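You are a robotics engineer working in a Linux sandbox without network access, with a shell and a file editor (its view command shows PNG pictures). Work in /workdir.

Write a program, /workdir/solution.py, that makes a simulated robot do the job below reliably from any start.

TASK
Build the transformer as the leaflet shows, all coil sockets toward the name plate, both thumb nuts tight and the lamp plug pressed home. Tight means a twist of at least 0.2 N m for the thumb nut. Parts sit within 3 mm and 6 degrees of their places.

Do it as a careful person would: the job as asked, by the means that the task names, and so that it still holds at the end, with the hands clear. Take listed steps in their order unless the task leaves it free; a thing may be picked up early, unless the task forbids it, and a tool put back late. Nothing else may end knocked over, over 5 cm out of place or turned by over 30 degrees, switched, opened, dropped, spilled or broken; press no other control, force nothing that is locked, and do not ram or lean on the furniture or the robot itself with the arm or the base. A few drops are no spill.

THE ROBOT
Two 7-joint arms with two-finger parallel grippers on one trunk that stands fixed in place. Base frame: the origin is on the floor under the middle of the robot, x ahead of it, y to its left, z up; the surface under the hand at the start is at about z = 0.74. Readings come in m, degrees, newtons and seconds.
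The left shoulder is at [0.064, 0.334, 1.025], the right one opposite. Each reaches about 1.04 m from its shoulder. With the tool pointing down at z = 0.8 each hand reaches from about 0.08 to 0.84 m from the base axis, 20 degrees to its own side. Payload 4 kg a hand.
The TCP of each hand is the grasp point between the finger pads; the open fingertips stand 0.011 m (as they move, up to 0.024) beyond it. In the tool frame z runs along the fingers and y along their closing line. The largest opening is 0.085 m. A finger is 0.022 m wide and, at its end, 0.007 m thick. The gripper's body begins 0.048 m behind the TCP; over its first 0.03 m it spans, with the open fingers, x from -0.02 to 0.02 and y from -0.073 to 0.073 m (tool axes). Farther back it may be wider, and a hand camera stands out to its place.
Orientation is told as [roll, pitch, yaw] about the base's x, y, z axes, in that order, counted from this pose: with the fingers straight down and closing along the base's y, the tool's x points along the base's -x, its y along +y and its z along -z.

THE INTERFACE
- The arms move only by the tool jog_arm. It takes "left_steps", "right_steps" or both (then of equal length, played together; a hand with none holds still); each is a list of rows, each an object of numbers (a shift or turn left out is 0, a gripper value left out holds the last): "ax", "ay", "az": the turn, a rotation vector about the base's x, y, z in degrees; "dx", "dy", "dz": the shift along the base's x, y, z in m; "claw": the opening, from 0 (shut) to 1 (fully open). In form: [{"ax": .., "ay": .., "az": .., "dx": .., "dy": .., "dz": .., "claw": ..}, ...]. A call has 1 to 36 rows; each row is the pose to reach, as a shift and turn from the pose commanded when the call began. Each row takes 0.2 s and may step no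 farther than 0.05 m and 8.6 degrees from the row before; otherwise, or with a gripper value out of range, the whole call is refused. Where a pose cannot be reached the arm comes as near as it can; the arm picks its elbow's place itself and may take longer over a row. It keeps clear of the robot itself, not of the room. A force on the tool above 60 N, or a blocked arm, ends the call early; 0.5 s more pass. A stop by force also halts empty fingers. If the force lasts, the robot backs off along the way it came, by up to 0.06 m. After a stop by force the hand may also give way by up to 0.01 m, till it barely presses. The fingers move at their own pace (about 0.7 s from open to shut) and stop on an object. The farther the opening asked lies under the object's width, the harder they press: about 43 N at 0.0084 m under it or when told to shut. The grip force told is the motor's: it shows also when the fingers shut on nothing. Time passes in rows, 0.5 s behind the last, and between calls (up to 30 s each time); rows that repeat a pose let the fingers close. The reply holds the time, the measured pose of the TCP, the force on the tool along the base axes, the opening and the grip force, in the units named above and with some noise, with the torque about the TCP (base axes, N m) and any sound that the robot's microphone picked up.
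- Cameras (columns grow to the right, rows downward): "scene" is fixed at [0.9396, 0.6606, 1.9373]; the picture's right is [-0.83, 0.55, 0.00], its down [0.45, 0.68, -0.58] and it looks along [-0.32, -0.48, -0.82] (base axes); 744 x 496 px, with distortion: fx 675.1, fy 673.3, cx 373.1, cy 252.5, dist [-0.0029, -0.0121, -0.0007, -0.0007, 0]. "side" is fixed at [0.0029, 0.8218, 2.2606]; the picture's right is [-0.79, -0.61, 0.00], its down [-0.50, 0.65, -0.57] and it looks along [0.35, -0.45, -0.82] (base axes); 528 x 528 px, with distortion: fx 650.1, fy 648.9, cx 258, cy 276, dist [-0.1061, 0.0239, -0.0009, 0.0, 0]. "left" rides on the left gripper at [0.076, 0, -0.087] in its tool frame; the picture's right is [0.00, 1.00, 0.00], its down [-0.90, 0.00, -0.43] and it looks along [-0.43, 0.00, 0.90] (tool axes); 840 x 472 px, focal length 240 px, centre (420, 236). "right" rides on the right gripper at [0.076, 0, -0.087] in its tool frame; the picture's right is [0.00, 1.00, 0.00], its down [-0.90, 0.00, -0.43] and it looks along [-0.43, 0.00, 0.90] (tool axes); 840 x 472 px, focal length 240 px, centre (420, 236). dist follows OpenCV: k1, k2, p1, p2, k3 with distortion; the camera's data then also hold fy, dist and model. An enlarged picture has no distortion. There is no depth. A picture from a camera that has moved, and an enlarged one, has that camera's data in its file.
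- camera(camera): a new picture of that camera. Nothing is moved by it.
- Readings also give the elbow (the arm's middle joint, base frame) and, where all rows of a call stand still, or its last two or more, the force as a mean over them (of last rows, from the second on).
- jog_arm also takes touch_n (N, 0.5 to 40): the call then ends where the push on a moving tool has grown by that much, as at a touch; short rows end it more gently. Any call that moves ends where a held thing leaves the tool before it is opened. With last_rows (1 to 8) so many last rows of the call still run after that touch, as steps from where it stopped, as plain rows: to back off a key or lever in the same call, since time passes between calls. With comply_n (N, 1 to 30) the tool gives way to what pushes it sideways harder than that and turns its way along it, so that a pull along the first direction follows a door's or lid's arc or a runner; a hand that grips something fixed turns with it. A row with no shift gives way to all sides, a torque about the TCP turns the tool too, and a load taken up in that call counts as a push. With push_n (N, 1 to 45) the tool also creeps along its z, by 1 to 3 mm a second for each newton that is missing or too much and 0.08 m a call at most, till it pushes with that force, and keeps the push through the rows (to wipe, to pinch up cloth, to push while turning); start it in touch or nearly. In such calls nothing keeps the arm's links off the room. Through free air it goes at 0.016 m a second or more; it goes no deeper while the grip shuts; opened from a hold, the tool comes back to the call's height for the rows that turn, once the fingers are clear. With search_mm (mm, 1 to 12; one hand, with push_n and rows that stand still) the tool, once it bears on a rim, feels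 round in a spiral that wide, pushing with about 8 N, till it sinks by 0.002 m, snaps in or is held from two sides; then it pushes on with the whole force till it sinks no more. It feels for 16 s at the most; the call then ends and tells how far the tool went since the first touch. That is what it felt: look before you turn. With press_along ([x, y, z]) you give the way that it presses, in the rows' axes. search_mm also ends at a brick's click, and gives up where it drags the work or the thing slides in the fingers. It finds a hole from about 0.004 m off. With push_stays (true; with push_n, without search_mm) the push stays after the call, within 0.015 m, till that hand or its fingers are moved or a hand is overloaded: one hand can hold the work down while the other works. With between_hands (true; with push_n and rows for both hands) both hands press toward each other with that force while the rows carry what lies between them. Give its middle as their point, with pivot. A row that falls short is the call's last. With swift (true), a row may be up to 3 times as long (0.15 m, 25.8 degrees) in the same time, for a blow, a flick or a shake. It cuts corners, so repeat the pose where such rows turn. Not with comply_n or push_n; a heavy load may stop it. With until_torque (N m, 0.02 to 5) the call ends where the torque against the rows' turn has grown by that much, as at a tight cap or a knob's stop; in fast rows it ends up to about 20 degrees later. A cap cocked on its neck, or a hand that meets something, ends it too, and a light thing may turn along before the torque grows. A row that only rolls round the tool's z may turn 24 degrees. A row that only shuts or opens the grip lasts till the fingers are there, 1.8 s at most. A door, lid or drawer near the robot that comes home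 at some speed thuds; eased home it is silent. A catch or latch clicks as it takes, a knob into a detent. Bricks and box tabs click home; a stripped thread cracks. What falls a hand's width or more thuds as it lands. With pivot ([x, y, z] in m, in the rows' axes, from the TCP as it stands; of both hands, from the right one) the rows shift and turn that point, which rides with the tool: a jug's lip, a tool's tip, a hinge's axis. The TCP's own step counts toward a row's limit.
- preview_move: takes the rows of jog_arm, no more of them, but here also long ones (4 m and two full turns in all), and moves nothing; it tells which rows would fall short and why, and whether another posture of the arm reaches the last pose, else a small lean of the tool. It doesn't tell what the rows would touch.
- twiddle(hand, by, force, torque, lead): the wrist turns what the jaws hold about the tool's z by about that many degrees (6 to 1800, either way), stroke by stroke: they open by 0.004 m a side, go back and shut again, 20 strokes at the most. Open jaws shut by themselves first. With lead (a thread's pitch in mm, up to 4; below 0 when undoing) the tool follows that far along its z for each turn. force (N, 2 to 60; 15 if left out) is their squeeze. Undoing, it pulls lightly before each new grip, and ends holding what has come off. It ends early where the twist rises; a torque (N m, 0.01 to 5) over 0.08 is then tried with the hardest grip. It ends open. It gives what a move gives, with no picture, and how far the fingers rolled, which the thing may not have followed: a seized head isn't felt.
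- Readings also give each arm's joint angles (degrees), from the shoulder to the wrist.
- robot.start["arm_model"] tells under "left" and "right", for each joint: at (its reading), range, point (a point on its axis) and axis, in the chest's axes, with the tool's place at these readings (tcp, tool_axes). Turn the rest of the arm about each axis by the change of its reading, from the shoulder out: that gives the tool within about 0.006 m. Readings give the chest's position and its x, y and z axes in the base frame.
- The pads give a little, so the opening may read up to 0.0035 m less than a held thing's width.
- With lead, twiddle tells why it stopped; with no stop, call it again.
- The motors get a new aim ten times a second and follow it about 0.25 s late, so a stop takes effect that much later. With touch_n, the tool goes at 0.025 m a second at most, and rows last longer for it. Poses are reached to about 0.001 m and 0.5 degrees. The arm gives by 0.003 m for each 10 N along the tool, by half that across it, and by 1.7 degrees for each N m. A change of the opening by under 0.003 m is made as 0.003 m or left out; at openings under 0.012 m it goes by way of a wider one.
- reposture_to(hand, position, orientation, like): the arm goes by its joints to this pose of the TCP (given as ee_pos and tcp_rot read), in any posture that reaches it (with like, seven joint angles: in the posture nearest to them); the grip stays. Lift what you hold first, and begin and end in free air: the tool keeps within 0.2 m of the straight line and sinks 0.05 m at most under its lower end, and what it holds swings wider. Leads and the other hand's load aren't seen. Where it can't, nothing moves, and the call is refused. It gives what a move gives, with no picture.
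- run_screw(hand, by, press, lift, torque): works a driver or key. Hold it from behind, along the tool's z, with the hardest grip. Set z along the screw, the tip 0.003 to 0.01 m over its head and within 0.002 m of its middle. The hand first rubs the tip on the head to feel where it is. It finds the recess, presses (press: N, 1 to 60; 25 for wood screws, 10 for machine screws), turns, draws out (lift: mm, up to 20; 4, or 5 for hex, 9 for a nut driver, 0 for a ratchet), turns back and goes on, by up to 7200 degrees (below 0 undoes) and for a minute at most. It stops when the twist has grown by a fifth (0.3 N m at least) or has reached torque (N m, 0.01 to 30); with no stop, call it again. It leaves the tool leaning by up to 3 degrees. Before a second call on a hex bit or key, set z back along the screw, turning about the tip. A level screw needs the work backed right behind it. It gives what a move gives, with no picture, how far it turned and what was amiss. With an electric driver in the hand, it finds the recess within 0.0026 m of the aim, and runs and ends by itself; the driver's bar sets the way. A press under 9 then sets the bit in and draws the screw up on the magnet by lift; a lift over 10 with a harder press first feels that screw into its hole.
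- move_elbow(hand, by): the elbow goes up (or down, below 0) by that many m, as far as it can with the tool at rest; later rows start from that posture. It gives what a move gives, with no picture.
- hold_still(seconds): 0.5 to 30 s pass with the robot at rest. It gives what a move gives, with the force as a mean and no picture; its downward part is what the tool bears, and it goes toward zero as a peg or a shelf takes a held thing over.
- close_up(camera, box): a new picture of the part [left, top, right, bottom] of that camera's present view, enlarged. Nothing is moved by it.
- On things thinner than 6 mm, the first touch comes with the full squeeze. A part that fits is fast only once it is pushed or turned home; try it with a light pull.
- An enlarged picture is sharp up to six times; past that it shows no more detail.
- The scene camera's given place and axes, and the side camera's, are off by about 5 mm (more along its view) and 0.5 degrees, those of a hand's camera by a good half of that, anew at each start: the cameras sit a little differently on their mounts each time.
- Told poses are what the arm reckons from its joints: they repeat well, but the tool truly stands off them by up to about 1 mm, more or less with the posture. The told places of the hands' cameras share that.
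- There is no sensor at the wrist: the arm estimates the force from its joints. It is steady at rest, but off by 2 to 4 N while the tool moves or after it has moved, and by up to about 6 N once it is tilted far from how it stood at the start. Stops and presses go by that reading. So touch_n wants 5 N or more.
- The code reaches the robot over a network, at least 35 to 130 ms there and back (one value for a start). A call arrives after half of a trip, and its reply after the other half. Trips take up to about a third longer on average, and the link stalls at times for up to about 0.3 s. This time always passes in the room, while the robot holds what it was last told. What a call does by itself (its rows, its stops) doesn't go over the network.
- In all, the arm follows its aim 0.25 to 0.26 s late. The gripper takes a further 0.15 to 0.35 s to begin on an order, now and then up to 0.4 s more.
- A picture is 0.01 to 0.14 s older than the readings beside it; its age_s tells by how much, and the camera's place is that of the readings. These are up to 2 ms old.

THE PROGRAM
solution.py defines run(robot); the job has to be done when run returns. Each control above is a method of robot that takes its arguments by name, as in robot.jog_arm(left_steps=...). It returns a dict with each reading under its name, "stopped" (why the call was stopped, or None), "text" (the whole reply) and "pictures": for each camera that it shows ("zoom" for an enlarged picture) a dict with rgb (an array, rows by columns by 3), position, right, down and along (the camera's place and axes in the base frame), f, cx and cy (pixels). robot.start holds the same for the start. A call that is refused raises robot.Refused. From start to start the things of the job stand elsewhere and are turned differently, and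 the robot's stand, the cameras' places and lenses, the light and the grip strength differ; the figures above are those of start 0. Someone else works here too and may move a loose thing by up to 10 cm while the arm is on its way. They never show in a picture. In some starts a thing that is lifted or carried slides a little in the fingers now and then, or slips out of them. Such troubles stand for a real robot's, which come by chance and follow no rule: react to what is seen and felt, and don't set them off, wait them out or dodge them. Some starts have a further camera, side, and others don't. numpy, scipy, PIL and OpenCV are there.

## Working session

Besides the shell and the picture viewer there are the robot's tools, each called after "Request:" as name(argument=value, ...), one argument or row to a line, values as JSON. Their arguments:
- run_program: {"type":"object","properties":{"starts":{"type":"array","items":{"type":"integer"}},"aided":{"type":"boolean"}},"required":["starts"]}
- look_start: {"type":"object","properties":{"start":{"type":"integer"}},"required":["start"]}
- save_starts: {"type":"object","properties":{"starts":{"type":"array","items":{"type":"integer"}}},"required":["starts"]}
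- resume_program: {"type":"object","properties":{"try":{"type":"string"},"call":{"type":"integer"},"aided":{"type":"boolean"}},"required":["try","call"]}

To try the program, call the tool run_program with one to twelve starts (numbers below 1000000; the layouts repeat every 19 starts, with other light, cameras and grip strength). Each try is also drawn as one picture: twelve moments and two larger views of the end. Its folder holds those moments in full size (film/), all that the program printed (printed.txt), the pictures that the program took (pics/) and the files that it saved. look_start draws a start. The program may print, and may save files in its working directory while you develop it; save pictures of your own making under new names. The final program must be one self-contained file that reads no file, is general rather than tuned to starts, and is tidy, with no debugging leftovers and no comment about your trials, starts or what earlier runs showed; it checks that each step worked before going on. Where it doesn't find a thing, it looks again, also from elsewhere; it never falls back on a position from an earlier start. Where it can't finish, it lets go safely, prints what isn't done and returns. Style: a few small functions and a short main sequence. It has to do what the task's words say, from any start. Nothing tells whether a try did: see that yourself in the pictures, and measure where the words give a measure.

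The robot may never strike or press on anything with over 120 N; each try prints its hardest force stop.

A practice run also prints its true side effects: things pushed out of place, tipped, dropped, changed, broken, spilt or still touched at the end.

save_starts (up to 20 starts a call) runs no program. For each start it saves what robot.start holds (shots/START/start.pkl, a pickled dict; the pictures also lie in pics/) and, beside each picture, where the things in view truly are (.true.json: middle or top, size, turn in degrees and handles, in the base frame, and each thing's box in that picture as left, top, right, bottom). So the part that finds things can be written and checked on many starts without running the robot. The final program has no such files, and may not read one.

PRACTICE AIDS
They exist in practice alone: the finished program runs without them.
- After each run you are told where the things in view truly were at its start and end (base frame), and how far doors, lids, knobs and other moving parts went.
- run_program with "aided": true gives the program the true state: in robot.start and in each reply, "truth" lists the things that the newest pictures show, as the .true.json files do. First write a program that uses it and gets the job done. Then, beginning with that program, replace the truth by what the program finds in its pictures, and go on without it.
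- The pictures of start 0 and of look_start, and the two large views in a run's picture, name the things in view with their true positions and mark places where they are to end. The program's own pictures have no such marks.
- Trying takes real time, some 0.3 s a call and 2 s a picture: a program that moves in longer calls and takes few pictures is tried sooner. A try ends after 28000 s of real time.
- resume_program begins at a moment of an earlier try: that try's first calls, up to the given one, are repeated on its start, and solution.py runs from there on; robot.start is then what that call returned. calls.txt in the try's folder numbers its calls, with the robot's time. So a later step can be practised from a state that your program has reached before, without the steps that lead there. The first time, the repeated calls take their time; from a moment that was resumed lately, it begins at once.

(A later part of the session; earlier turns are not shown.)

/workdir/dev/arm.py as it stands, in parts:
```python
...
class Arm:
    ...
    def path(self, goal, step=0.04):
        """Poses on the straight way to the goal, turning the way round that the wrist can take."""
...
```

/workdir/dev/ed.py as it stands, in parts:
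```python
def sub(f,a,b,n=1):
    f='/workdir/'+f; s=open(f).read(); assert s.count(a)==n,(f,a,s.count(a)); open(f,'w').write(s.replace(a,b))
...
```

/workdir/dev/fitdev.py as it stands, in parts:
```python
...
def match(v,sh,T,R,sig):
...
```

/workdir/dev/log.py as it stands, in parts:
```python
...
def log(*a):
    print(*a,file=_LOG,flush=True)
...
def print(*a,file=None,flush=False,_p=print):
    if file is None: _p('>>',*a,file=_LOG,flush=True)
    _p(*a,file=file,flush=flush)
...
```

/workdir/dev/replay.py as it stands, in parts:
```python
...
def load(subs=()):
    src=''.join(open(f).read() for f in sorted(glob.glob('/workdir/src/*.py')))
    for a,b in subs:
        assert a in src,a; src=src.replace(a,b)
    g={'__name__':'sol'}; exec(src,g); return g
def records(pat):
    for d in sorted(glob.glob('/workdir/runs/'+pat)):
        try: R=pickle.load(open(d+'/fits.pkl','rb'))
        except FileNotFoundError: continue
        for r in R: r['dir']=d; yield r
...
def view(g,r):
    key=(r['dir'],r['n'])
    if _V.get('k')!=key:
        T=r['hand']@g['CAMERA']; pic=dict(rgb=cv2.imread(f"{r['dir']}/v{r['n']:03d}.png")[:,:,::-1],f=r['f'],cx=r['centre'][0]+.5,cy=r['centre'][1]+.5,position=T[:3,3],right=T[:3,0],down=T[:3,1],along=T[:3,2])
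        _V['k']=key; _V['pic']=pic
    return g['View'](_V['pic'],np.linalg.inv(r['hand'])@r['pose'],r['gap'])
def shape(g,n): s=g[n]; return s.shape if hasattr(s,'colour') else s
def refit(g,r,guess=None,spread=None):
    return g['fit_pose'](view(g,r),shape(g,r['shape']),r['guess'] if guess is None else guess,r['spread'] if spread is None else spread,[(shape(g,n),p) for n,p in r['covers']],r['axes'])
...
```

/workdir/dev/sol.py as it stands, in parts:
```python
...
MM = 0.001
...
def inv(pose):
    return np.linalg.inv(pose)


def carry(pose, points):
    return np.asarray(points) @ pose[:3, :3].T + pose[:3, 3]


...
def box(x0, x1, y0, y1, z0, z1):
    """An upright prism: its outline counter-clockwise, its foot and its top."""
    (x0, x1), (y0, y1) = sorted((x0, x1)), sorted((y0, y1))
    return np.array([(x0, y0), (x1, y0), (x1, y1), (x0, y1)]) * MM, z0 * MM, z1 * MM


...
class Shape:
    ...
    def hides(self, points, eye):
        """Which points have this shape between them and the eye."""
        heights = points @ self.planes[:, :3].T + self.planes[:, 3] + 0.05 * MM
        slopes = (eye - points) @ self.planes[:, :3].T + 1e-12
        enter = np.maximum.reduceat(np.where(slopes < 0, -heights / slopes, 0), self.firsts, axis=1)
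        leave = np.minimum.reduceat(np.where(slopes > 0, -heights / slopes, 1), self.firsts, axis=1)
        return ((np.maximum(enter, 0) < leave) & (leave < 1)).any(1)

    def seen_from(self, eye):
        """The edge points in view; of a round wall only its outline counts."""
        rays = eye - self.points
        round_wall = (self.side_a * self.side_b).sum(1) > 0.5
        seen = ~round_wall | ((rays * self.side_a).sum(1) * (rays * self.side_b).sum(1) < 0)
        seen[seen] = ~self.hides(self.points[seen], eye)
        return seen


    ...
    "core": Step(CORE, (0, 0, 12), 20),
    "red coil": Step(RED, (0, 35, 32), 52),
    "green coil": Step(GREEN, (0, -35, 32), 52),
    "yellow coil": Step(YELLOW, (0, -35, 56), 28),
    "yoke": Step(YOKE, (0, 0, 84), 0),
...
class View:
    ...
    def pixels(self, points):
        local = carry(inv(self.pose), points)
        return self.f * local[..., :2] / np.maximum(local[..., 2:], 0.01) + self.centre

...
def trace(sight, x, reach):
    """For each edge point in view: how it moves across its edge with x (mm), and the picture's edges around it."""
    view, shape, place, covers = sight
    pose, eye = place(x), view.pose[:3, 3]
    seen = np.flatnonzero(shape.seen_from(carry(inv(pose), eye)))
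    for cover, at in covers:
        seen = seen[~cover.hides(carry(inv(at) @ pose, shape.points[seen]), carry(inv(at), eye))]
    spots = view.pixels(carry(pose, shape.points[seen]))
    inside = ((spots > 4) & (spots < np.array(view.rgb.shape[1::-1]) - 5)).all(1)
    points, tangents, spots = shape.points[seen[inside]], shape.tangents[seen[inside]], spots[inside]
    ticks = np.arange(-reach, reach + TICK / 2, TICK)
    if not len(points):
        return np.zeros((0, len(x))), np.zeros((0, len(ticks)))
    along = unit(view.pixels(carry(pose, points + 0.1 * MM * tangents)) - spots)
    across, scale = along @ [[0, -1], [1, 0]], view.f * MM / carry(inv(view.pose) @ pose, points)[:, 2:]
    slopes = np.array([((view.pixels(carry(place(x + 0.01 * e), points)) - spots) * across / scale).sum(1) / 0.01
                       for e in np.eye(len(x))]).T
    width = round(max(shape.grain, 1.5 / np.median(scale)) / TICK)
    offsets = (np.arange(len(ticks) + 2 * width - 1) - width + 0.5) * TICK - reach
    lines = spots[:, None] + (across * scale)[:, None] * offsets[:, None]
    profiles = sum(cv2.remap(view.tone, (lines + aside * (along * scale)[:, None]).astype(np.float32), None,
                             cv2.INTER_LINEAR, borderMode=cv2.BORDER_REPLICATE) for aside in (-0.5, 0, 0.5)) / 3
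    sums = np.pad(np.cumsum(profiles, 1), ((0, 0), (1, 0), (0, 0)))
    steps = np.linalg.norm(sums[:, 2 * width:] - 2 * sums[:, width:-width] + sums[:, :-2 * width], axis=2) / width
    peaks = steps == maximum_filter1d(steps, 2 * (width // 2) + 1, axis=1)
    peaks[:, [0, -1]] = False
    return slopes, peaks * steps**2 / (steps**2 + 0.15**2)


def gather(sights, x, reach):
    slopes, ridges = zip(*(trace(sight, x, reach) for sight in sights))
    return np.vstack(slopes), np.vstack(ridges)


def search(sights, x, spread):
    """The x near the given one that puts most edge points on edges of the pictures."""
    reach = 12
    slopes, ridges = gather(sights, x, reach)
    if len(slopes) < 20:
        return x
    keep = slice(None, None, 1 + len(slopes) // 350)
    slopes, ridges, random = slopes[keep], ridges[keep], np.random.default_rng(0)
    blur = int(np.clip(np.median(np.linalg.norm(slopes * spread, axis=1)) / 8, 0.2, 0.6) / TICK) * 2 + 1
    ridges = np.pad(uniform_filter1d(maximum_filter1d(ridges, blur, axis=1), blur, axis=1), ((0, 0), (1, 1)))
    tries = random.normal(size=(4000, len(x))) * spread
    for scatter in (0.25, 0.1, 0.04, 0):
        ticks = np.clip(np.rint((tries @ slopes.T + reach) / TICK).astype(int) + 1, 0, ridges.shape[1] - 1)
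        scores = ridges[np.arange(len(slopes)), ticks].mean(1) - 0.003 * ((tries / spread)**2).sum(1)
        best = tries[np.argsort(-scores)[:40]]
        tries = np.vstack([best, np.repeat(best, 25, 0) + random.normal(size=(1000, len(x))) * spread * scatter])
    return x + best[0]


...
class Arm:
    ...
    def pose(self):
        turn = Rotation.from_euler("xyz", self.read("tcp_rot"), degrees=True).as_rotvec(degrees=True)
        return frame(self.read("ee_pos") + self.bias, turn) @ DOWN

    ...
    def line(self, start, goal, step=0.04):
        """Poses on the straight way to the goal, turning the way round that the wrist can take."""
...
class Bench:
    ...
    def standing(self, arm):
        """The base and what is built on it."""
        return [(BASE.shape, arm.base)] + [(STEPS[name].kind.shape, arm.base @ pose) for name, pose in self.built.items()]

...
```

View /tmp/m.png

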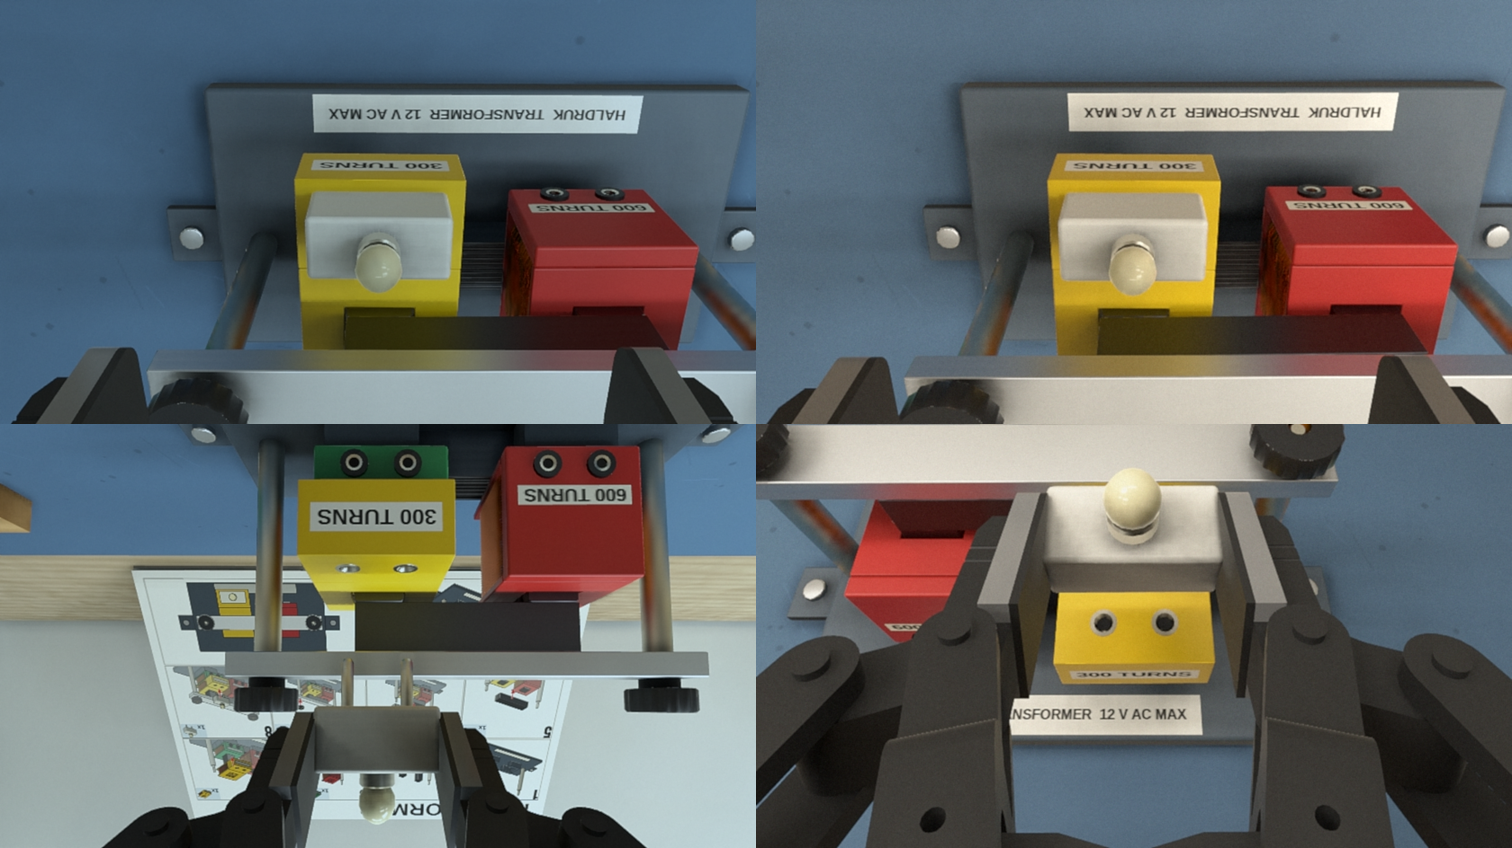

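```bash
cd /workdir/dev && cat > ds.py <<'E'
from replay import *
import re,os
TN={'core':'horseshoe core','red coil':'red coil','green coil':'green coil','yellow coil':'yellow coil','yoke':'iron yoke','clamp bar':'clamp bar','left nut':'thumb nut','right nut':'thumb nut','lamp plug':'lamp plug'}
def dataset(pats=('017*','019*')):
    out=[]
    for pat in pats:
      for d in sorted(glob.glob('/workdir/runs/'+pat)):
        R=pickle.load(open(d+'/fits.pkl','rb')); first={}
        for r in R:
            r['dir']=d
            if tuple(r['spread'])==(4,4,0.3,0.1,0.1,5): first.setdefault(r['n'],r)
        name=None; tr=collections.defaultdict(list)
        for l in open(d+'/log.txt'):
            if l.startswith('== '): name=l[3:].strip()
            m=re.match(r"\s+truth (.*?) \((.*?)\) (\S+) \(.*?\) ?(.*)",l)
            if m and m[2]:
                t=re.search(r"'tilt': (\d+)",m[4]); tr[m[1]].append((np.array(eval(m[2]))/1000,float(m[3]) if m[3]!='None' else 0,int(t[1]) if t else 0))
            m=re.match(r"\s+#(\d+) look",l)
            if m and int(m[1]) in first and name:
                r=first[int(m[1])]; T=tr[TN[name]]
                if not T: continue
                t=T[-1] if 'nut' not in name else min(T[::-1][:6],key=lambda t:np.linalg.norm(t[0][:2]-r['guess'][:2,3])>0.03)
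                out.append((name,r,t))
    return out
if __name__=='__main__':
    g=load(); D=dataset(); print(len(D))
    for name,r,t in D:
        off=np.linalg.norm(t[0][:2]-(r['guess']@np.r_[shape(g,r['shape']).middle,1])[:2])
        if t[2]>3 or off>0.012: print(r['dir'][-11:],r['n'],name,t,round(off,3))
E
python3 ds.py
cat > lab.py <<'E'
from ds import *
g=load(); D=dataset(); ims=[]
for want in('red coil','green coil','yellow coil'):
    c=[]
    for name,r,t in D:
        if name!=want or t[2]>3: continue
        sh=shape(g,r['shape']); P=g['lying'](sh,np.eye(4),np.r_[t[0][:2],.74],t[1]+90); v=view(g,r)
        eye=g['carry'](np.linalg.inv(P),v.pose[:3,3]); c.append((eye[0]/np.linalg.norm(eye),len(c),r,P))
    for _,_,r,P in sorted(c)[:2]:
        P,q=refit(g,r,P); v=view(g,r); x=sh.low[0]
        zz,yy=np.mgrid[50:-2:-0.125,28:-28:-0.125]/1000
        px=v.pixels(g['carry'](P,np.dstack([0*zz+x,yy,zz]))).astype(np.float32)
        im=cv2.remap(v.rgb,px,None,cv2.INTER_LINEAR).astype(np.uint8)[:,:,::-1].copy()
        for z in range(0,50,5): cv2.line(im,(0,int((50-z)*8)),(14,int((50-z)*8)),(255,255,255)); cv2.putText(im,str(z),(0,int((50-z)*8)-2),0,.35,(255,255,255))
        for y in range(-25,26,5): cv2.line(im,(int((28-y)*8),0),(int((28-y)*8),12),(255,255,255))
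        ims.append(im); print(want,q,r['dir'],r['n'])
cv2.imwrite('/tmp/m.png',np.vstack([np.hstack(ims[0::2]),np.hstack(ims[1::2])]))
E
python3 lab.py
```

```text
261
017_start10 183 right nut (array([0.585, 0.072, 0.861]), 23.0, 0) 0.213
017_start10 208 lamp plug (array([ 0.689, -0.204,  0.749]), 122.0, 90) 0.001
017_start10 223 lamp plug (array([ 0.455, -0.008,  0.749]), -91.0, 90) 0.002
017_start11 172 right nut (array([0.585, 0.122, 0.861]), 11.0, 0) 0.388
017_start11 196 lamp plug (array([ 0.695, -0.034,  0.749]), 132.0, 90) 0.002
017_start11 209 lamp plug (array([0.453, 0.04 , 0.749]), -92.0, 90) 0.003
017_start13 156 right nut (array([0.585, 0.072, 0.861]), -49.0, 0) 0.381
017_start13 180 lamp plug (array([ 0.507, -0.296,  0.749]), 178.0, 90) 0.002
017_start13 182 lamp plug (array([ 0.507, -0.296,  0.749]), 178.0, 90) 0.002
017_start14 158 right nut (array([0.635, 0.122, 0.861]), 12.0, 0) 0.408
017_start14 194 lamp plug (array([0.402, 0.   , 0.749]), -113.0, 90) 0.004
017_start14 196 lamp plug (array([0.402, 0.   , 0.749]), -113.0, 90) 0.001
017_start15 80 green coil (array([ 0.686, -0.118,  0.752]), -79.0, 0) 0.092
017_start15 206 right nut (array([0.585, 0.072, 0.861]), 121.0, 0) 0.253
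017_start15 233 lamp plug (array([ 0.439, -0.175,  0.749]), -11.0, 90) 0.002
017_start16 154 right nut (array([0.585, 0.022, 0.861]), 110.0, 0) 0.334
017_start16 196 lamp plug (array([ 0.736, -0.375,  0.749]), -4.0, 90) 0.001
017_start16 212 lamp plug (array([ 0.454, -0.06 ,  0.749]), -90.0, 89) 0.002
017_start17 148 right nut (array([0.585, 0.122, 0.861]), 129.0, 0) 0.246
017_start17 175 lamp plug (array([ 0.726, -0.105,  0.749]), 165.0, 90) 0.002
017_start17 177 lamp plug (array([ 0.726, -0.105,  0.749]), 165.0, 90) 0.001
017_start17 190 lamp plug (array([0.454, 0.041, 0.749]), -90.0, 90) 0.001
/017_start5 169 right nut (array([0.585, 0.072, 0.861]), -53.0, 0) 0.231
/017_start5 196 lamp plug (array([ 0.728, -0.159,  0.749]), -152.0, 90) 0.002
/017_start5 198 lamp plug (array([ 0.728, -0.159,  0.749]), -152.0, 90) 0.001
/017_start6 197 right nut (array([0.635, 0.022, 0.861]), -148.0, 0) 0.276
/017_start7 100 yellow coil (array([ 0.747, -0.268,  0.752]), -169.0, 0) 0.055
/017_start7 191 right nut (array([0.585, 0.122, 0.861]), 148.0, 0) 0.262
/017_start7 218 lamp plug (array([ 0.552, -0.305,  0.749]), 170.0, 90) 0.002
/017_start7 220 lamp plug (array([ 0.552, -0.305,  0.749]), 170.0, 90) 0.001
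/017_start8 47 red coil (array([0.694, 0.298, 0.764]), 5.0, 0) 0.087
/017_start8 193 right nut (array([0.635, 0.122, 0.861]), -136.0, 0) 0.191
/017_start8 230 lamp plug (array([ 0.563, -0.125,  0.749]), -35.0, 90) 0.002
/017_start8 243 lamp plug (array([0.504, 0.039, 0.749]), -90.0, 90) 0.002
/017_start9 155 right nut (array([0.635, 0.072, 0.861]), -37.0, 0) 0.481
/017_start9 181 lamp plug (array([ 0.447, -0.227,  0.749]), -81.0, 90) 0.001
019_start19 72 core (array([0.531, 0.026, 0.75 ]), 87.0, 89) 0.002
019_start19 87 core (array([0.531, 0.026, 0.75 ]), 87.0, 89) 0.002
019_start19 154 green coil (array([0.713, 0.022, 0.758]), 10.0, 15) 0.005
019_start19 253 right nut (array([0.635, 0.072, 0.861]), -83.0, 0) 0.341
019_start19 277 lamp plug (array([ 0.437, -0.134,  0.749]), -129.0, 90) 0.003
019_start21 173 right nut (array([ 0.585, -0.028,  0.861]), 96.0, 0) 0.267
019_start21 215 lamp plug (array([ 0.371, -0.244,  0.749]), -58.0, 90) 0.399
019_start21 260 lamp plug (array([ 0.371, -0.244,  0.749]), -58.0, 90) 0.004
019_start22 100 yoke (array([0.7  , 0.288, 0.75 ]), 35.0, 0) 0.071
019_start22 185 right nut (array([0.585, 0.022, 0.861]), 168.0, 0) 0.159
019_start22 209 lamp plug (array([ 0.624, -0.471,  0.749]), -176.0, 90) 0.006
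019_start22 232 lamp plug (array([ 0.457, -0.058,  0.749]), -90.0, 90) 0.003
019_start24 172 right nut (array([0.585, 0.072, 0.861]), -144.0, 0) 0.234
019_start24 197 lamp plug (array([ 0.728, -0.159,  0.749]), -152.0, 90) 0.001
019_start25 193 right nut (array([0.635, 0.022, 0.861]), 134.0, 0) 0.181
019_start25 229 lamp plug (array([ 0.508, -0.165,  0.749]), -180.0, 90) 0.001
019_start26 149 yellow coil (array([ 0.533, -0.172,  0.752]), 58.0, 180) 0.001
019_start26 165 yellow coil (array([ 0.533, -0.172,  0.752]), 58.0, 180) 0.001
019_start26 203 yellow coil (array([ 0.496, -0.16 ,  0.764]), 8.0, 90) 0.001
019_start28 214 right nut (array([0.635, 0.072, 0.861]), -122.0, 0) 0.476
019_start28 242 lamp plug (array([ 0.446, -0.227,  0.749]), -81.0, 90) 0.001
019_start28 256 lamp plug (array([ 0.446, -0.227,  0.749]), -81.0, 90) 0.0
019_start31 253 right nut (array([0.635, 0.122, 0.861]), -133.0, 0) 0.138
019_start31 279 lamp plug (array([0.551, 0.018, 0.749]), -154.0, 90) 0.002
019_start31 286 lamp plug (array([0.506, 0.018, 0.749]), -154.0, 90) 0.002
019_start31 297 lamp plug (array([0.506, 0.018, 0.749]), -154.0, 90) 0.001
019_start32 173 right nut (array([0.585, 0.072, 0.861]), -59.0, 0) 0.383
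019_start32 207 lamp plug (array([ 0.507, -0.296,  0.749]), 178.0, 90) 0.0
019_start34 171 left nut (array([0.682, 0.083, 0.776]), 172.0, 0) 0.03
019_start34 178 left nut (array([0.732, 0.102, 0.747]), -16.0, 180) 0.011
019_start35 184 right nut (array([0.585, 0.022, 0.861]), 53.0, 0) 0.111
019_start35 209 lamp plug (array([ 0.736, -0.375,  0.749]), -4.0, 90) 0.004
019_start35 233 lamp plug (array([ 0.452, -0.06 ,  0.749]), -90.0, 88) 0.003
019_start37 178 right nut (array([0.635, 0.072, 0.861]), -14.0, 0) 0.349
019_start37 230 lamp plug (array([ 0.496, -0.136,  0.749]), -131.0, 90) 0.001
red coil 0.8396899 /workdir/runs/017_start13 46
red coil 0.76593846 /workdir/runs/019_start32 56
green coil 0.865451 /workdir/runs/019_start21 78
green coil 0.7446844 /workdir/runs/019_start28 102
yellow coil 0.9051632 /workdir/runs/019_start25 96
yellow coil 0.93042016 /workdir/runs/017_start10 106
```

View /tmp/m.png

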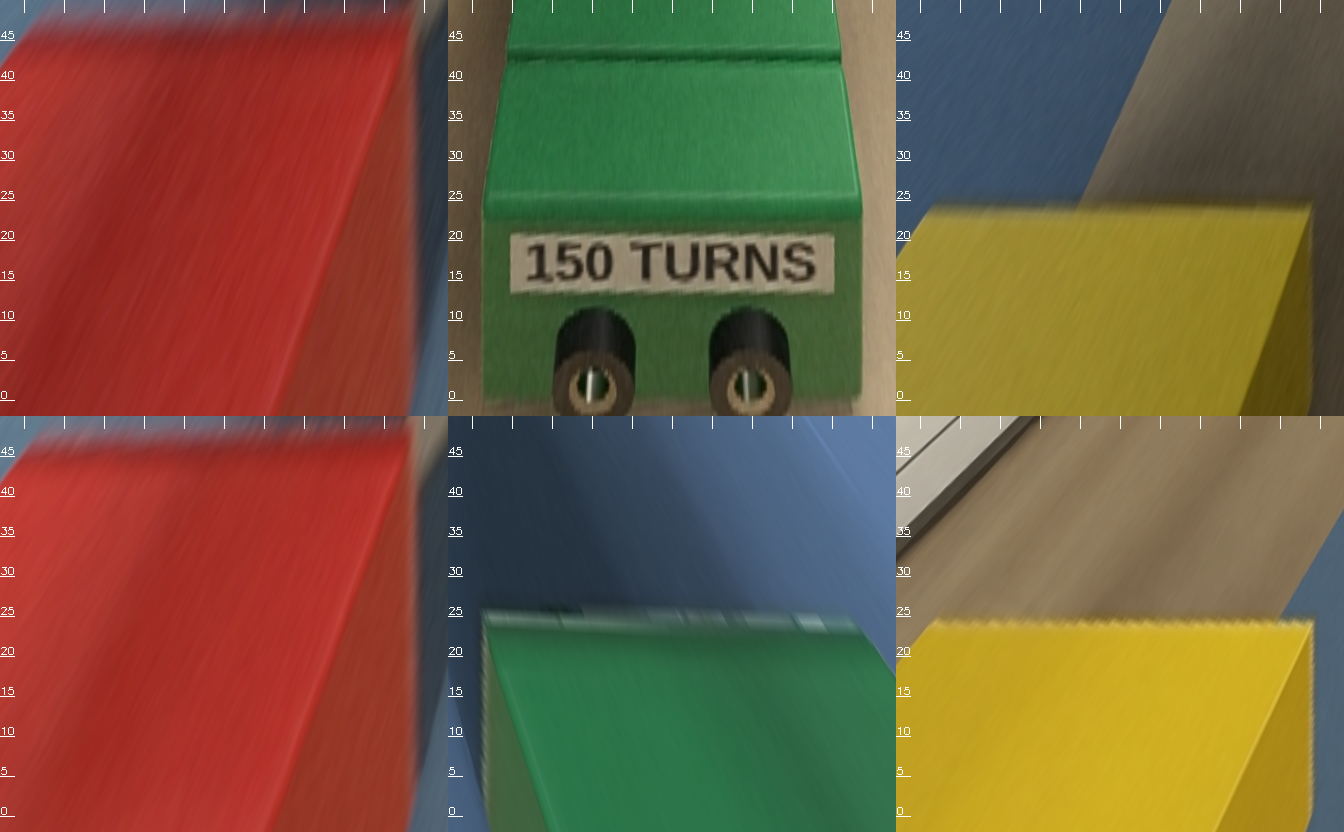

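```bash
cd /workdir/dev && cat > lab2.py <<'E'
from ds import *
g=load(); ims=[]
R=[r for r in records('019_start24') if r['n']==207 and r['shape']=='YELLOW']; r=R[0]; v=view(g,r)
Y=r['result'][0]; P=[p for n,p in r['covers'] if n=='RED'][0]
for P,x in((P,-.031),(Y,-.052)):
    zz,yy=np.mgrid[50:-2:-0.125,28:-28:-0.125]/1000
    px=v.pixels(g['carry'](P,np.dstack([0*zz+x,yy,zz]))).astype(np.float32)
    im=cv2.remap(v.rgb,px,None,cv2.INTER_LINEAR).astype(np.uint8)[:,:,::-1].copy()
    for z in range(0,50,5): cv2.line(im,(0,int((50-z)*8)),(14,int((50-z)*8)),(255,255,255)); cv2.putText(im,str(z),(0,int((50-z)*8)-2),0,.35,(255,255,255))
    for y in range(-25,26,5): cv2.line(im,(int((28-y)*8),0),(int((28-y)*8),12),(255,255,255))
    ims.append(im)
a=np.hstack(ims); b=cv2.imread('/workdir/runs/019_start21/v215.png'); b=cv2.resize(b,(740,416))
cv2.imwrite('/tmp/m.png',np.hstack([a,b]))
E
python3 lab2.py; grep -E "found|plan lamp|>>" ../runs/019_start21/log.txt | cut -c1-330
```

```text
   found {'left nu': [543, 176, 747], 'yoke': [717, -172, 750], 'right n': [526, -288, 747], 'yellow ': [558, -380, 752], 'clamp b': [482, 69, 745], 'core': [610, 287, 775], 'red coi': [760, 162, 764], 'green c': [361, -94, 752], 'lamp pl': [543, 116, 748]}
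   plan lamp plug at [549.5 107.6 748.5] [-52.5 -90.    0. ]: left w38 [536.4 124.6 765.4] [  0.   30.  127.5] -> [ 528.6 -143.5  841.6] [  0.03 -59.87   0.03] 0.0s
>> lamp plug: the lamp plug isn't where it was
   found {'lamp pl': [367, -246, 749]}
   plan lamp plug at [ 375.9 -240.7  748.7] [ 30. -90.   0.]: left w38 [ 357.3 -251.4  765.4] [   0.   30. -150.] -> [ 528.9 -143.5  841.6] [  0.03 -59.87   0.03] 0.0s
   plan lamp plug at [ 380.3 -237.5  748.7] [111.15 -90.   -79.12]: left w38 [ 362.1 -248.9  765.4] [   0.     30.   -147.97] -> [ 528.9 -143.5  841.6] [  0.03 -59.87   0.03] 0.0s
```

View /tmp/m.png

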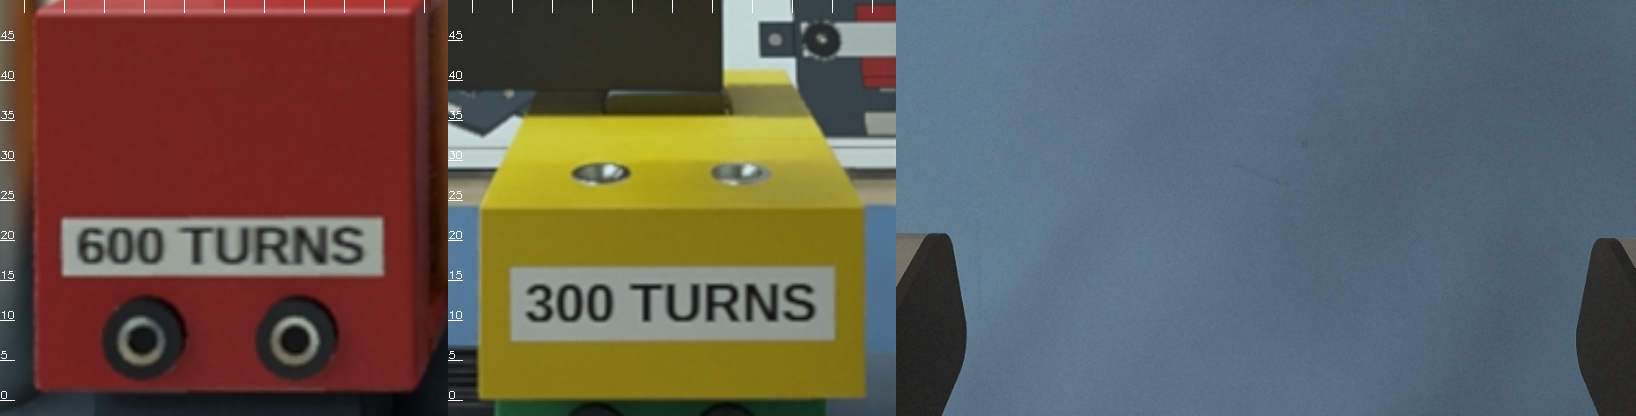

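```bash
cd /workdir/dev && cat > svv.py <<'E'
from replay import *
np.set_printoptions(precision=3,suppress=True,linewidth=200)
def survey(g,path):
    d=pickle.load(open(path,'rb')); views=[]
    for rgb,f,c,hand,pose in d[:-4]:
        T=hand@g['CAMERA']; pic=dict(rgb=rgb,f=f,cx=c[0]+.5,cy=c[1]+.5,position=T[:3,3],right=T[:3,0],down=T[:3,1],along=T[:3,2])
        views.append(g['View'](pic,np.linalg.inv(hand)@pose,0.085))
    b=g['Bench'].__new__(g['Bench']); b.built=d[-2]; b.leaflet=d[-3]; b.holder=None; b.loose={}; b.held=None; b.misses=[]
    class A: pass
    a=A(); a.base=d[-4]; b.arms=[a,a]
    return b,a,views,d[-1]
if __name__=='__main__':
    g=load(); b,a,views,sought=survey(g,sys.argv[1]); kind=g[sys.argv[2]]
    looks=g['colour_looks'](views,a.base,b.standing(a)+[(g['LEAFLET'],b.leaflet)])
    S=sorted(g['sightings'](looks,kind,a.base[2,3],bool(sought)),key=lambda s:-s[0])[:6]
    for s,p in S: print(round(s,2),g['carry'](p,kind.shape.middle))
    ims=[]
    for v,area,m in looks:
        im=v.rgb[:,:,::-1].astype(np.uint8).copy(); cs=cv2.findContours(m[kind.colour],cv2.RETR_LIST,cv2.CHAIN_APPROX_NONE)[0]; cv2.drawContours(im,cs,-1,(255,0,255),1); ims.append(im)
    cv2.imwrite('/tmp/m.png',np.vstack([np.hstack(ims[:2]),np.hstack(ims[2:4])]))
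E
python3 svv.py $(ls -tr ../runs/019_start21/survey*.pkl | sort -V | head -1) PLUG
```

```text
0.58 [0.543 0.116 0.748]
0.56 [0.539 0.112 0.748]
0.56 [ 0.367 -0.246  0.748]
0.56 [0.544 0.114 0.748]
0.48 [0.522 0.1   0.748]
0.48 [ 0.366 -0.251  0.748]
```

View /tmp/m.png

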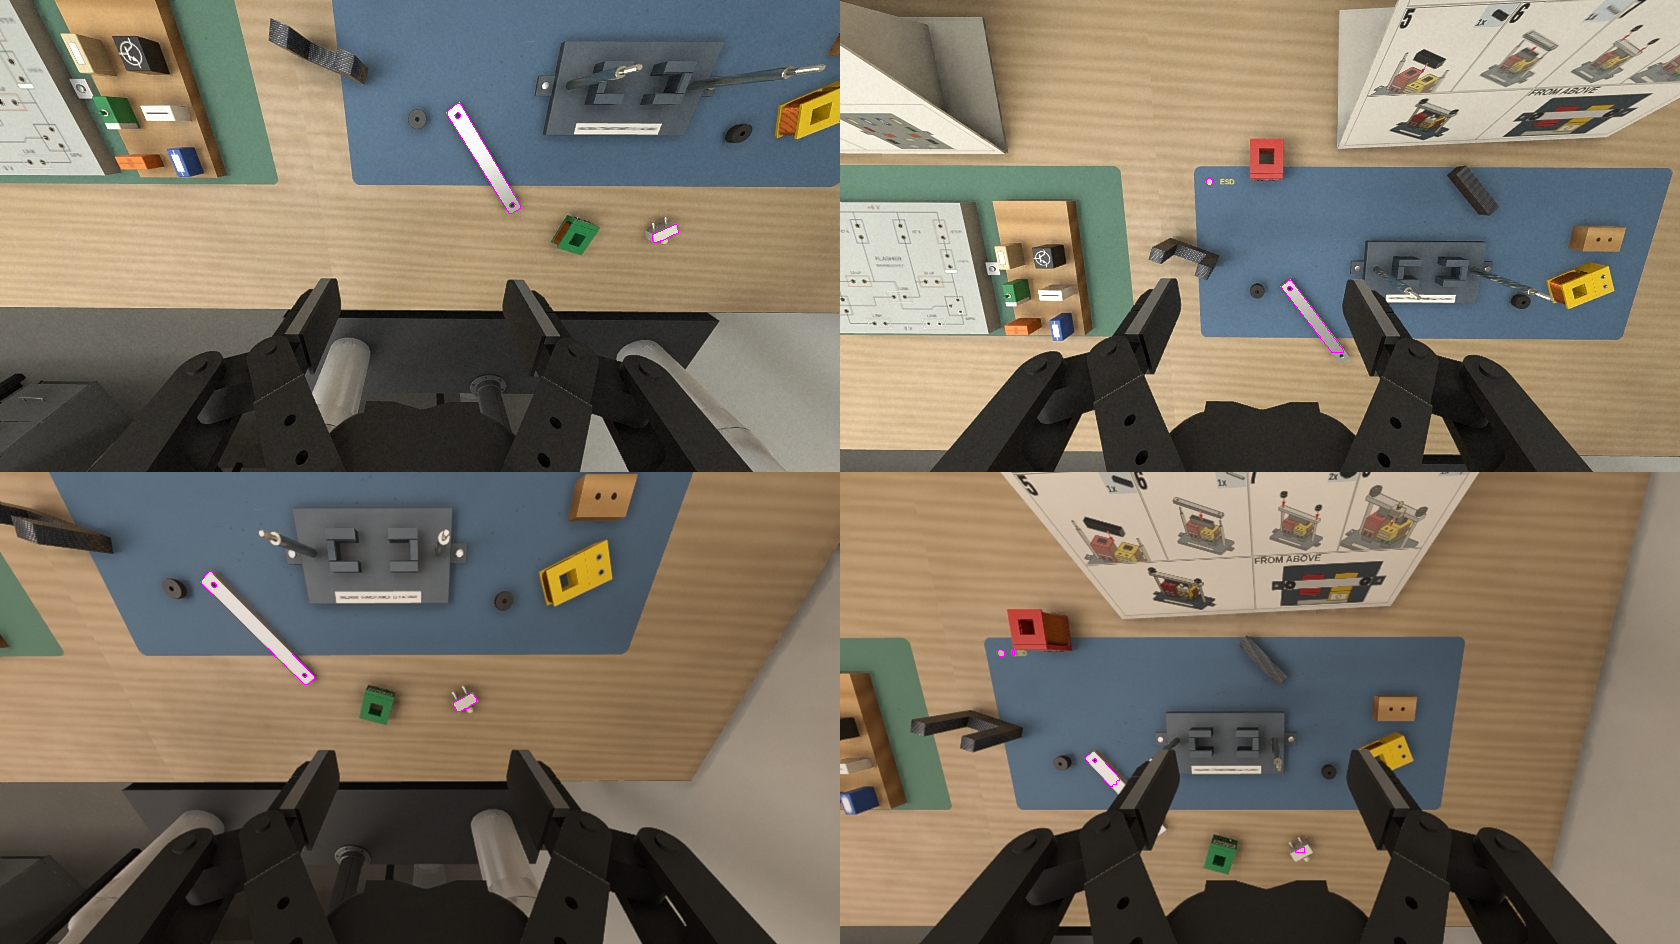

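```bash
cd /workdir/dev && cp -r ../src /tmp/src_019 && cat ed.py && cat > e1.py <<'E'
from ed import *
sub(G,'''    def seen_from(self, eye):
        """The edge points in view; of a round wall only its outline counts."""
        rays = eye - self.points
        round_wall = (self.side_a * self.side_b).sum(1) > 0.5
        seen = ~round_wall | ((rays * self.side_a).sum(1) * (rays * self.side_b).sum(1) < 0)
''','''    def on_outline(self, eye):
        """Which edge points have one face turned to the eye and the other away from it."""
        rays = eye - self.points
        return (rays * self.side_a).sum(1) * (rays * self.side_b).sum(1) < 0

    def seen_from(self, eye):
        """The edge points in view; of a round wall only its outline counts."""
        seen = ((self.side_a * self.side_b).sum(1) < 0.5) | self.on_outline(eye)
''')
sub(V,'''    """For each edge point in view: how it moves across its edge with x (mm), and the picture's edges around it."""
    view, shape, place, covers = sight
''','''    """For each edge point in view: how it moves across its edge with x (mm), the picture's edges around it,
    and whether it lies on an outline."""
    view, shape, place, covers = sight
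''')
sub(V,'''    points, tangents, spots = shape.points[seen[inside]], shape.tangents[seen[inside]], spots[inside]
''','''    points, tangents, spots = shape.points[seen[inside]], shape.tangents[seen[inside]], spots[inside]
    outline = shape.on_outline(carry(inv(pose), eye))[seen[inside]]
''')
sub(V,"return np.zeros((0, len(x))), np.zeros((0, len(ticks)))","return np.zeros((0, len(x))), np.zeros((0, len(ticks))), outline")
sub(V,"return slopes, peaks * steps**2 / (steps**2 + 0.15**2)","return slopes, peaks * steps**2 / (steps**2 + 0.15**2), outline")
sub(V,'''    slopes, ridges = zip(*(trace(sight, x, reach) for sight in sights))
    return np.vstack(slopes), np.vstack(ridges)
''','''    return [np.concatenate(parts) for parts in zip(*(trace(sight, x, reach) for sight in sights))]
''')
sub(V,"    reach = 12\n    slopes, ridges = gather(sights, x, reach)","    reach = 12\n    slopes, ridges, _ = gather(sights, x, reach)")
sub(V,"        slopes, ridges = gather(sights, x, reach)\n        if len(slopes) < 20:\n            return x, 0.0","        slopes, ridges, _ = gather(sights, x, reach)\n        if len(slopes) < 20:\n            return x, 0.0")
E
python3 e1.py && cat > ev3.py <<'E'
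from ds import *
np.set_printoptions(precision=2,suppress=True,linewidth=200)
from multiprocessing import Pool
MARK=[('''[box(-10.75, 10.75, -10.75, 10.75, height, height), *marks]''','''[box(-10.75, 10.75, -10.75, 10.75, height, height),box(-10.75, 10.75, -10.75, 10.75, 0, 0), *marks]+[(np.array([(-front-.1,-20.2),(-front-.1,20.2)])*MM,*((7.2*MM,16.7*MM) if marks else (14.2*MM,21.5*MM)))]''')]
g=load(MARK); D=dataset(); inv=np.linalg.inv
KN={'RED':'red coil'}
def work(i):
    name,r,t=D[i]; kind=g[r['shape']]; sh=kind.shape; v=view(g,r); pose=r['guess']; cov=[(shape(g,n),p) for n,p in r['covers']]
    at=g['carry'](pose,sh.middle)*[1,1,0]+g['carry'](pose,sh.skin)[:,2].min()*g['Z']; yaw=g['heading'](min(pose[:3,:3].T,key=lambda a:abs(a[2])))
    out=[]
    for k,rest in enumerate(kind.rests):
        for turn in(0,90,180,270):
            p,q=g['fit_pose'](v,sh,g['lying'](sh,rest,at,yaw+turn),g['ON_TABLE'],cov)
            s,rid,o=g['trace'](g['Sight'](v,sh,lambda x:g['nudged'](p,x),[v.fingers,*cov]),np.zeros(6),0.6)
            h=rid[:,3:10].max(1) if len(rid) else np.zeros(0)
            out.append((k,p,q,h[o].sum(),o.sum(),h[~o].sum(),(~o).sum()))
    return out
if __name__=='__main__':
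    with Pool(2) as P: res=P.map(work,range(len(D)),8)
    pickle.dump(res,open('/tmp/ev3.pkl','wb'))
E
export OMP_NUM_THREADS=1; time python3 ev3.py
```

```text
def sub(f,a,b,n=1):
    f='/workdir/'+f; s=open(f).read(); assert s.count(a)==n,(f,a,s.count(a)); open(f,'w').write(s.replace(a,b))
def between(f,a,b,new):
    f='/workdir/'+f; s=open(f).read(); i=s.index(a); j=s.index(b,i) if b else len(s); open(f,'w').write(s[:i]+new+s[j:])
G,K,V,A,B,PL,W='src/1_geometry.py src/2_kit.py src/3_vision.py src/4_arm.py src/5_bench.py src/6_plan.py src/7_work.py'.split()
real	2m38.734s
user	4m43.663s
sys	0m1.816s
```

```bash
cd /workdir/dev && cat > ev4.py <<'E'
from ev3 import *
res=pickle.load(open('/tmp/ev3.pkl','rb'))
def same(kind,name,a,b):
    sh=kind.shape; tw=list(kind.twins)
    if name in('red coil','green coil'): tw=tw+[g['frame'](turn=180*g['X'])]
    if name=='yoke': tw=[np.eye(4),g['HALF_TURN']]
    d=np.linalg.norm(g['carry'](a,sh.middle)-g['carry'](b,sh.middle))
    return d<0.003 and min(g['apart'](a@t,b)[1] for t in tw)<16
SPECIAL={('019_start34',171):2,('019_start34',178):2,('019_start26',149):5,('019_start26',165):5,('019_start26',203):None,('019_start19',72):1,('019_start19',87):1,('019_start19',154):None}
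M={'q':lambda h:h[2]*100}
for bo,bc in((.3,.3),(.4,.4),(.5,.25),(.6,.25),(.6,.15),(.7,.2),(.5,.1)):
    M[f'{bo}/{bc}']=lambda h,bo=bo,bc=bc:h[3]-bo*h[4]+h[5]-bc*h[6]
for mn,m in M.items():
    T=collections.defaultdict(list); Y=collections.defaultdict(list); absent=[]
    for (name,r,t),H in zip(D,res):
        kind=g[r['shape']]; key=(os.path.basename(r['dir']),r['n']); k=SPECIAL.get(key,0)
        if k is None: continue
        C=[h for h in H if h[0]==k]
        if 'coil' in name and k==0: C=[h for h in C if abs(g['wrap'](g['heading'](h[1][:,0])-t[1]-90))<15]
        good=max(C,key=lambda h:h[2],default=None)
        if good is None or good[2]<0.45: absent.append(max(m(h) for h in H)); continue
        ok=[h for h in H if same(kind,name,h[1],good[1])]; bad=[h for h in H if not same(kind,name,h[1],good[1])]
        best=max(m(h) for h in ok)
        T[r['shape']].append((best-max([m(h) for h in bad],default=0),key)); Y[r['shape']].append(best-max([m(h) for h in bad if h[0]==k],default=0))
    print(mn,'absent max',round(max(absent)))
    print('   all ',{s:[round(x[0]) for x in sorted(v)[:3]]+[round(np.median([x[0] for x in v]))] for s,v in T.items()})
    print('   yaw ',{s:[round(x) for x in sorted(v)[:2]]+[round(np.median(v))] for s,v in Y.items()})
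    if mn=='0.5/0.25': print({s:[x[1] for x in sorted(v)[:2]] for s,v in T.items()})
E
python3 ev4.py
```

```text
q absent max 23
   all  {'CORE': [11, 20, 45, 58], 'RED': [-15, -6, -5, 11], 'GREEN': [1, 3, 4, 11], 'YELLOW': [-1, 0, 0, 1], 'YOKE': [59, 64, 64, 78], 'BAR': [66, 67, 71, 82], 'NUT': [-6, -4, 29, 42], 'PLUG': [6, 6, 9, 31]}
   yaw  {'CORE': [11, 20, 64], 'RED': [-15, -6, 11], 'GREEN': [1, 3, 11], 'YELLOW': [26, 31, 39], 'YOKE': [59, 64, 78], 'BAR': [66, 67, 82], 'NUT': [59, 61, 78], 'PLUG': [6, 10, 31]}
0.3/0.3 absent max -13
   all  {'CORE': [34, 44, 143, 181], 'RED': [-21, -7, -5, 31], 'GREEN': [9, 10, 11, 31], 'YELLOW': [11, 14, 20, 26], 'YOKE': [60, 62, 63, 77], 'BAR': [58, 77, 82, 90], 'NUT': [13, 15, 33, 49], 'PLUG': [18, 22, 25, 44]}
   yaw  {'CORE': [34, 44, 221], 'RED': [-21, -7, 34], 'GREEN': [9, 10, 31], 'YELLOW': [79, 90, 114], 'YOKE': [60, 62, 77], 'BAR': [58, 77, 90], 'NUT': [41, 48, 59], 'PLUG': [18, 22, 45]}
0.4/0.4 absent max -28
   all  {'CORE': [30, 41, 139, 174], 'RED': [-24, -10, -8, 32], 'GREEN': [6, 7, 8, 28], 'YELLOW': [15, 16, 18, 22], 'YOKE': [60, 62, 63, 77], 'BAR': [62, 80, 80, 90], 'NUT': [7, 8, 37, 53], 'PLUG': [15, 19, 24, 48]}
   yaw  {'CORE': [30, 41, 226], 'RED': [-24, -10, 32], 'GREEN': [6, 7, 28], 'YELLOW': [79, 90, 114], 'YOKE': [60, 62, 77], 'BAR': [62, 80, 90], 'NUT': [29, 35, 46], 'PLUG': [18, 20, 50]}
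0.5/0.25 absent max -34
   all  {'CORE': [32, 41, 126, 168], 'RED': [-22, -9, -6, 34], 'GREEN': [8, 8, 10, 29], 'YELLOW': [10, 13, 13, 23], 'YOKE': [59, 61, 63, 77], 'BAR': [61, 75, 77, 87], 'NUT': [5, 7, 38, 54], 'PLUG': [13, 20, 22, 49]}
   yaw  {'CORE': [32, 41, 208], 'RED': [-15, -2, 39], 'GREEN': [14, 15, 36], 'YELLOW': [75, 90, 113], 'YOKE': [59, 61, 77], 'BAR': [61, 75, 87], 'NUT': [26, 31, 44], 'PLUG': [18, 21, 52]}
{'CORE': [('019_start19', 87), ('019_start19', 72)], 'RED': [('019_start31', 53), ('019_start31', 61)], 'GREEN': [('019_start37', 79), ('019_start34', 71)], 'YELLOW': [('019_start19', 173), ('017_start16', 76)], 'YOKE': [('017_start7', 137), ('019_start22', 124)], 'BAR': [('019_start21', 134), ('019_start28', 165)], 'NUT': [('019_start34', 178), ('019_start34', 171)], 'PLUG': [('019_start21', 260), ('019_start28', 256)]}
0.6/0.25 absent max -43
   all  {'CORE': [30, 40, 113, 162], 'RED': [-23, -10, -7, 33], 'GREEN': [7, 7, 9, 28], 'YELLOW': [5, 8, 8, 21], 'YOKE': [59, 61, 63, 77], 'BAR': [63, 73, 73, 86], 'NUT': [1, 2, 40, 56], 'PLUG': [10, 16, 16, 48]}
   yaw  {'CORE': [30, 40, 205], 'RED': [-13, 0, 41], 'GREEN': [16, 17, 38], 'YELLOW': [74, 88, 113], 'YOKE': [59, 61, 77], 'BAR': [63, 73, 86], 'NUT': [18, 18, 36], 'PLUG': [16, 17, 52]}
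0.6/0.15 absent max -41
   all  {'CORE': [32, 41, 106, 162], 'RED': [-21, -8, -6, 35], 'GREEN': [9, 9, 11, 30], 'YELLOW': [4, 7, 7, 23], 'YOKE': [59, 61, 63, 77], 'BAR': [61, 71, 73, 85], 'NUT': [3, 5, 39, 56], 'PLUG': [11, 18, 19, 48]}
   yaw  {'CORE': [32, 41, 196], 'RED': [-9, 5, 45], 'GREEN': [21, 21, 42], 'YELLOW': [72, 90, 113], 'YOKE': [59, 61, 77], 'BAR': [61, 71, 85], 'NUT': [22, 24, 40], 'PLUG': [18, 18, 53]}
0.7/0.2 absent max -50
   all  {'CORE': [29, 39, 97, 157], 'RED': [-23, -10, -8, 33], 'GREEN': [7, 7, 9, 28], 'YELLOW': [-1, 3, 3, 20], 'YOKE': [59, 61, 63, 77], 'BAR': [64, 68, 69, 87], 'NUT': [-3, -1, 41, 58], 'PLUG': [8, 11, 14, 46]}
   yaw  {'CORE': [29, 39, 196], 'RED': [-9, 4, 45], 'GREEN': [20, 21, 42], 'YELLOW': [72, 86, 113], 'YOKE': [59, 61, 77], 'BAR': [64, 68, 87], 'NUT': [8, 11, 29], 'PLUG': [11, 16, 53]}
0.5/0.1 absent max -26
   all  {'CORE': [35, 43, 114, 168], 'RED': [-19, -6, -4, 36], 'GREEN': [11, 11, 13, 32], 'YELLOW': [8, 11, 11, 26], 'YOKE': [59, 61, 63, 77], 'BAR': [57, 73, 76, 86], 'NUT': [9, 10, 38, 52], 'PLUG': [13, 23, 24, 49]}
   yaw  {'CORE': [35, 43, 195], 'RED': [-8, 6, 46], 'GREEN': [21, 22, 43], 'YELLOW': [73, 90, 113], 'YOKE': [59, 61, 77], 'BAR': [57, 73, 86], 'NUT': [32, 38, 50], 'PLUG': [18, 24, 50]}
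```

```bash
cd /workdir/dev && cat > ov.py <<'E'
from replay import *
def hits(g,v,sh,p,cov=()):
    im=np.ascontiguousarray(v.rgb[:,:,::-1].astype(np.uint8)); inv=np.linalg.inv; eye=v.pose[:3,3]; covers=[v.fingers,*cov]
    seen=np.flatnonzero(sh.seen_from(g['carry'](inv(p),eye)))
    for c,at in covers: seen=seen[~c.hides(g['carry'](inv(at)@p,sh.points[seen]),g['carry'](inv(at),eye))]
    u=v.pixels(g['carry'](p,sh.points[seen])); u=u[((u>4)&(u<np.array(v.rgb.shape[1::-1])-5)).all(1)]
    s,rid,o=g['trace'](g['Sight'](v,sh,lambda x:g['nudged'](p,x),covers),np.zeros(6),0.6); h=rid[:,3:10].max(1)
    for a,b in zip(u,h): cv2.circle(im,(int(a[0]*8),int(a[1]*8)),12,(255*(1-float(b)),255*float(b),255*(1-float(b))),-1,cv2.LINE_AA,3)
    return im
E
cat > ev5.py <<'E'
from ev3 import *
from ov import hits
res=pickle.load(open('/tmp/ev3.pkl','rb')); ims=[]
for (name,r,t),H in zip(D,res):
    if (os.path.basename(r['dir']),r['n']) in(('019_start31',53),('019_start34',171)):
        H=sorted(H,key=lambda h:-(h[3]-.5*h[4]+h[5]-.25*h[6])); v=view(g,r)
        for h in H[:6]: print(h[0],round(g['heading'](h[1][:,0])),h[1][:3,3]*1000,np.round(h[2:],2))
        pick=[H[0],[h for h in H if h[0]==0 and (name!='red coil' or abs(g['wrap'](g['heading'](h[1][:,0])-t[1]-90))<15)][0]]
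        ims.append(np.hstack([cv2.resize(hits(g,v,shape(g,r['shape']),h[1])[40:440,200:640],None,fx=1.5,fy=1.5) for h in pick]))
cv2.imwrite('/tmp/m.png',np.vstack(ims))
E
python3 ev5.py
```

```text
5 -5 [753.75 104.74 788.14] [  0.72  72.99 118.    63.55  74.  ]
0 -5 [753.73 104.74 740.14] [  0.72  95.85 146.    40.69  46.  ]
5 -95 [753.69 104.44 787.97] [  0.56  54.01 128.    70.03  93.  ]
5 85 [753.77 104.65 788.22] [  0.54  53.55 128.    65.46  93.  ]
0 -95 [753.67 104.45 739.97] [  0.56  76.32 156.    47.71  65.  ]
0 85 [753.75 104.65 740.22] [  0.54  77.24 156.    41.77  65.  ]
2 14 [710.93  74.15 754.26] [  0.61  71.18 130.    42.46  58.  ]
2 104 [710.93  74.15 754.26] [  0.61  71.18 130.    42.46  58.  ]
2 -166 [710.93  74.15 754.26] [  0.61  71.18 130.    42.46  58.  ]
2 -76 [710.93  74.15 754.26] [  0.61  71.18 130.    42.46  58.  ]
0 -167 [709.29  73.91 740.22] [ 0.66 56.61 84.   21.77 37.  ]
0 103 [709.29  73.91 740.22] [ 0.66 56.61 84.   21.77 37.  ]
```

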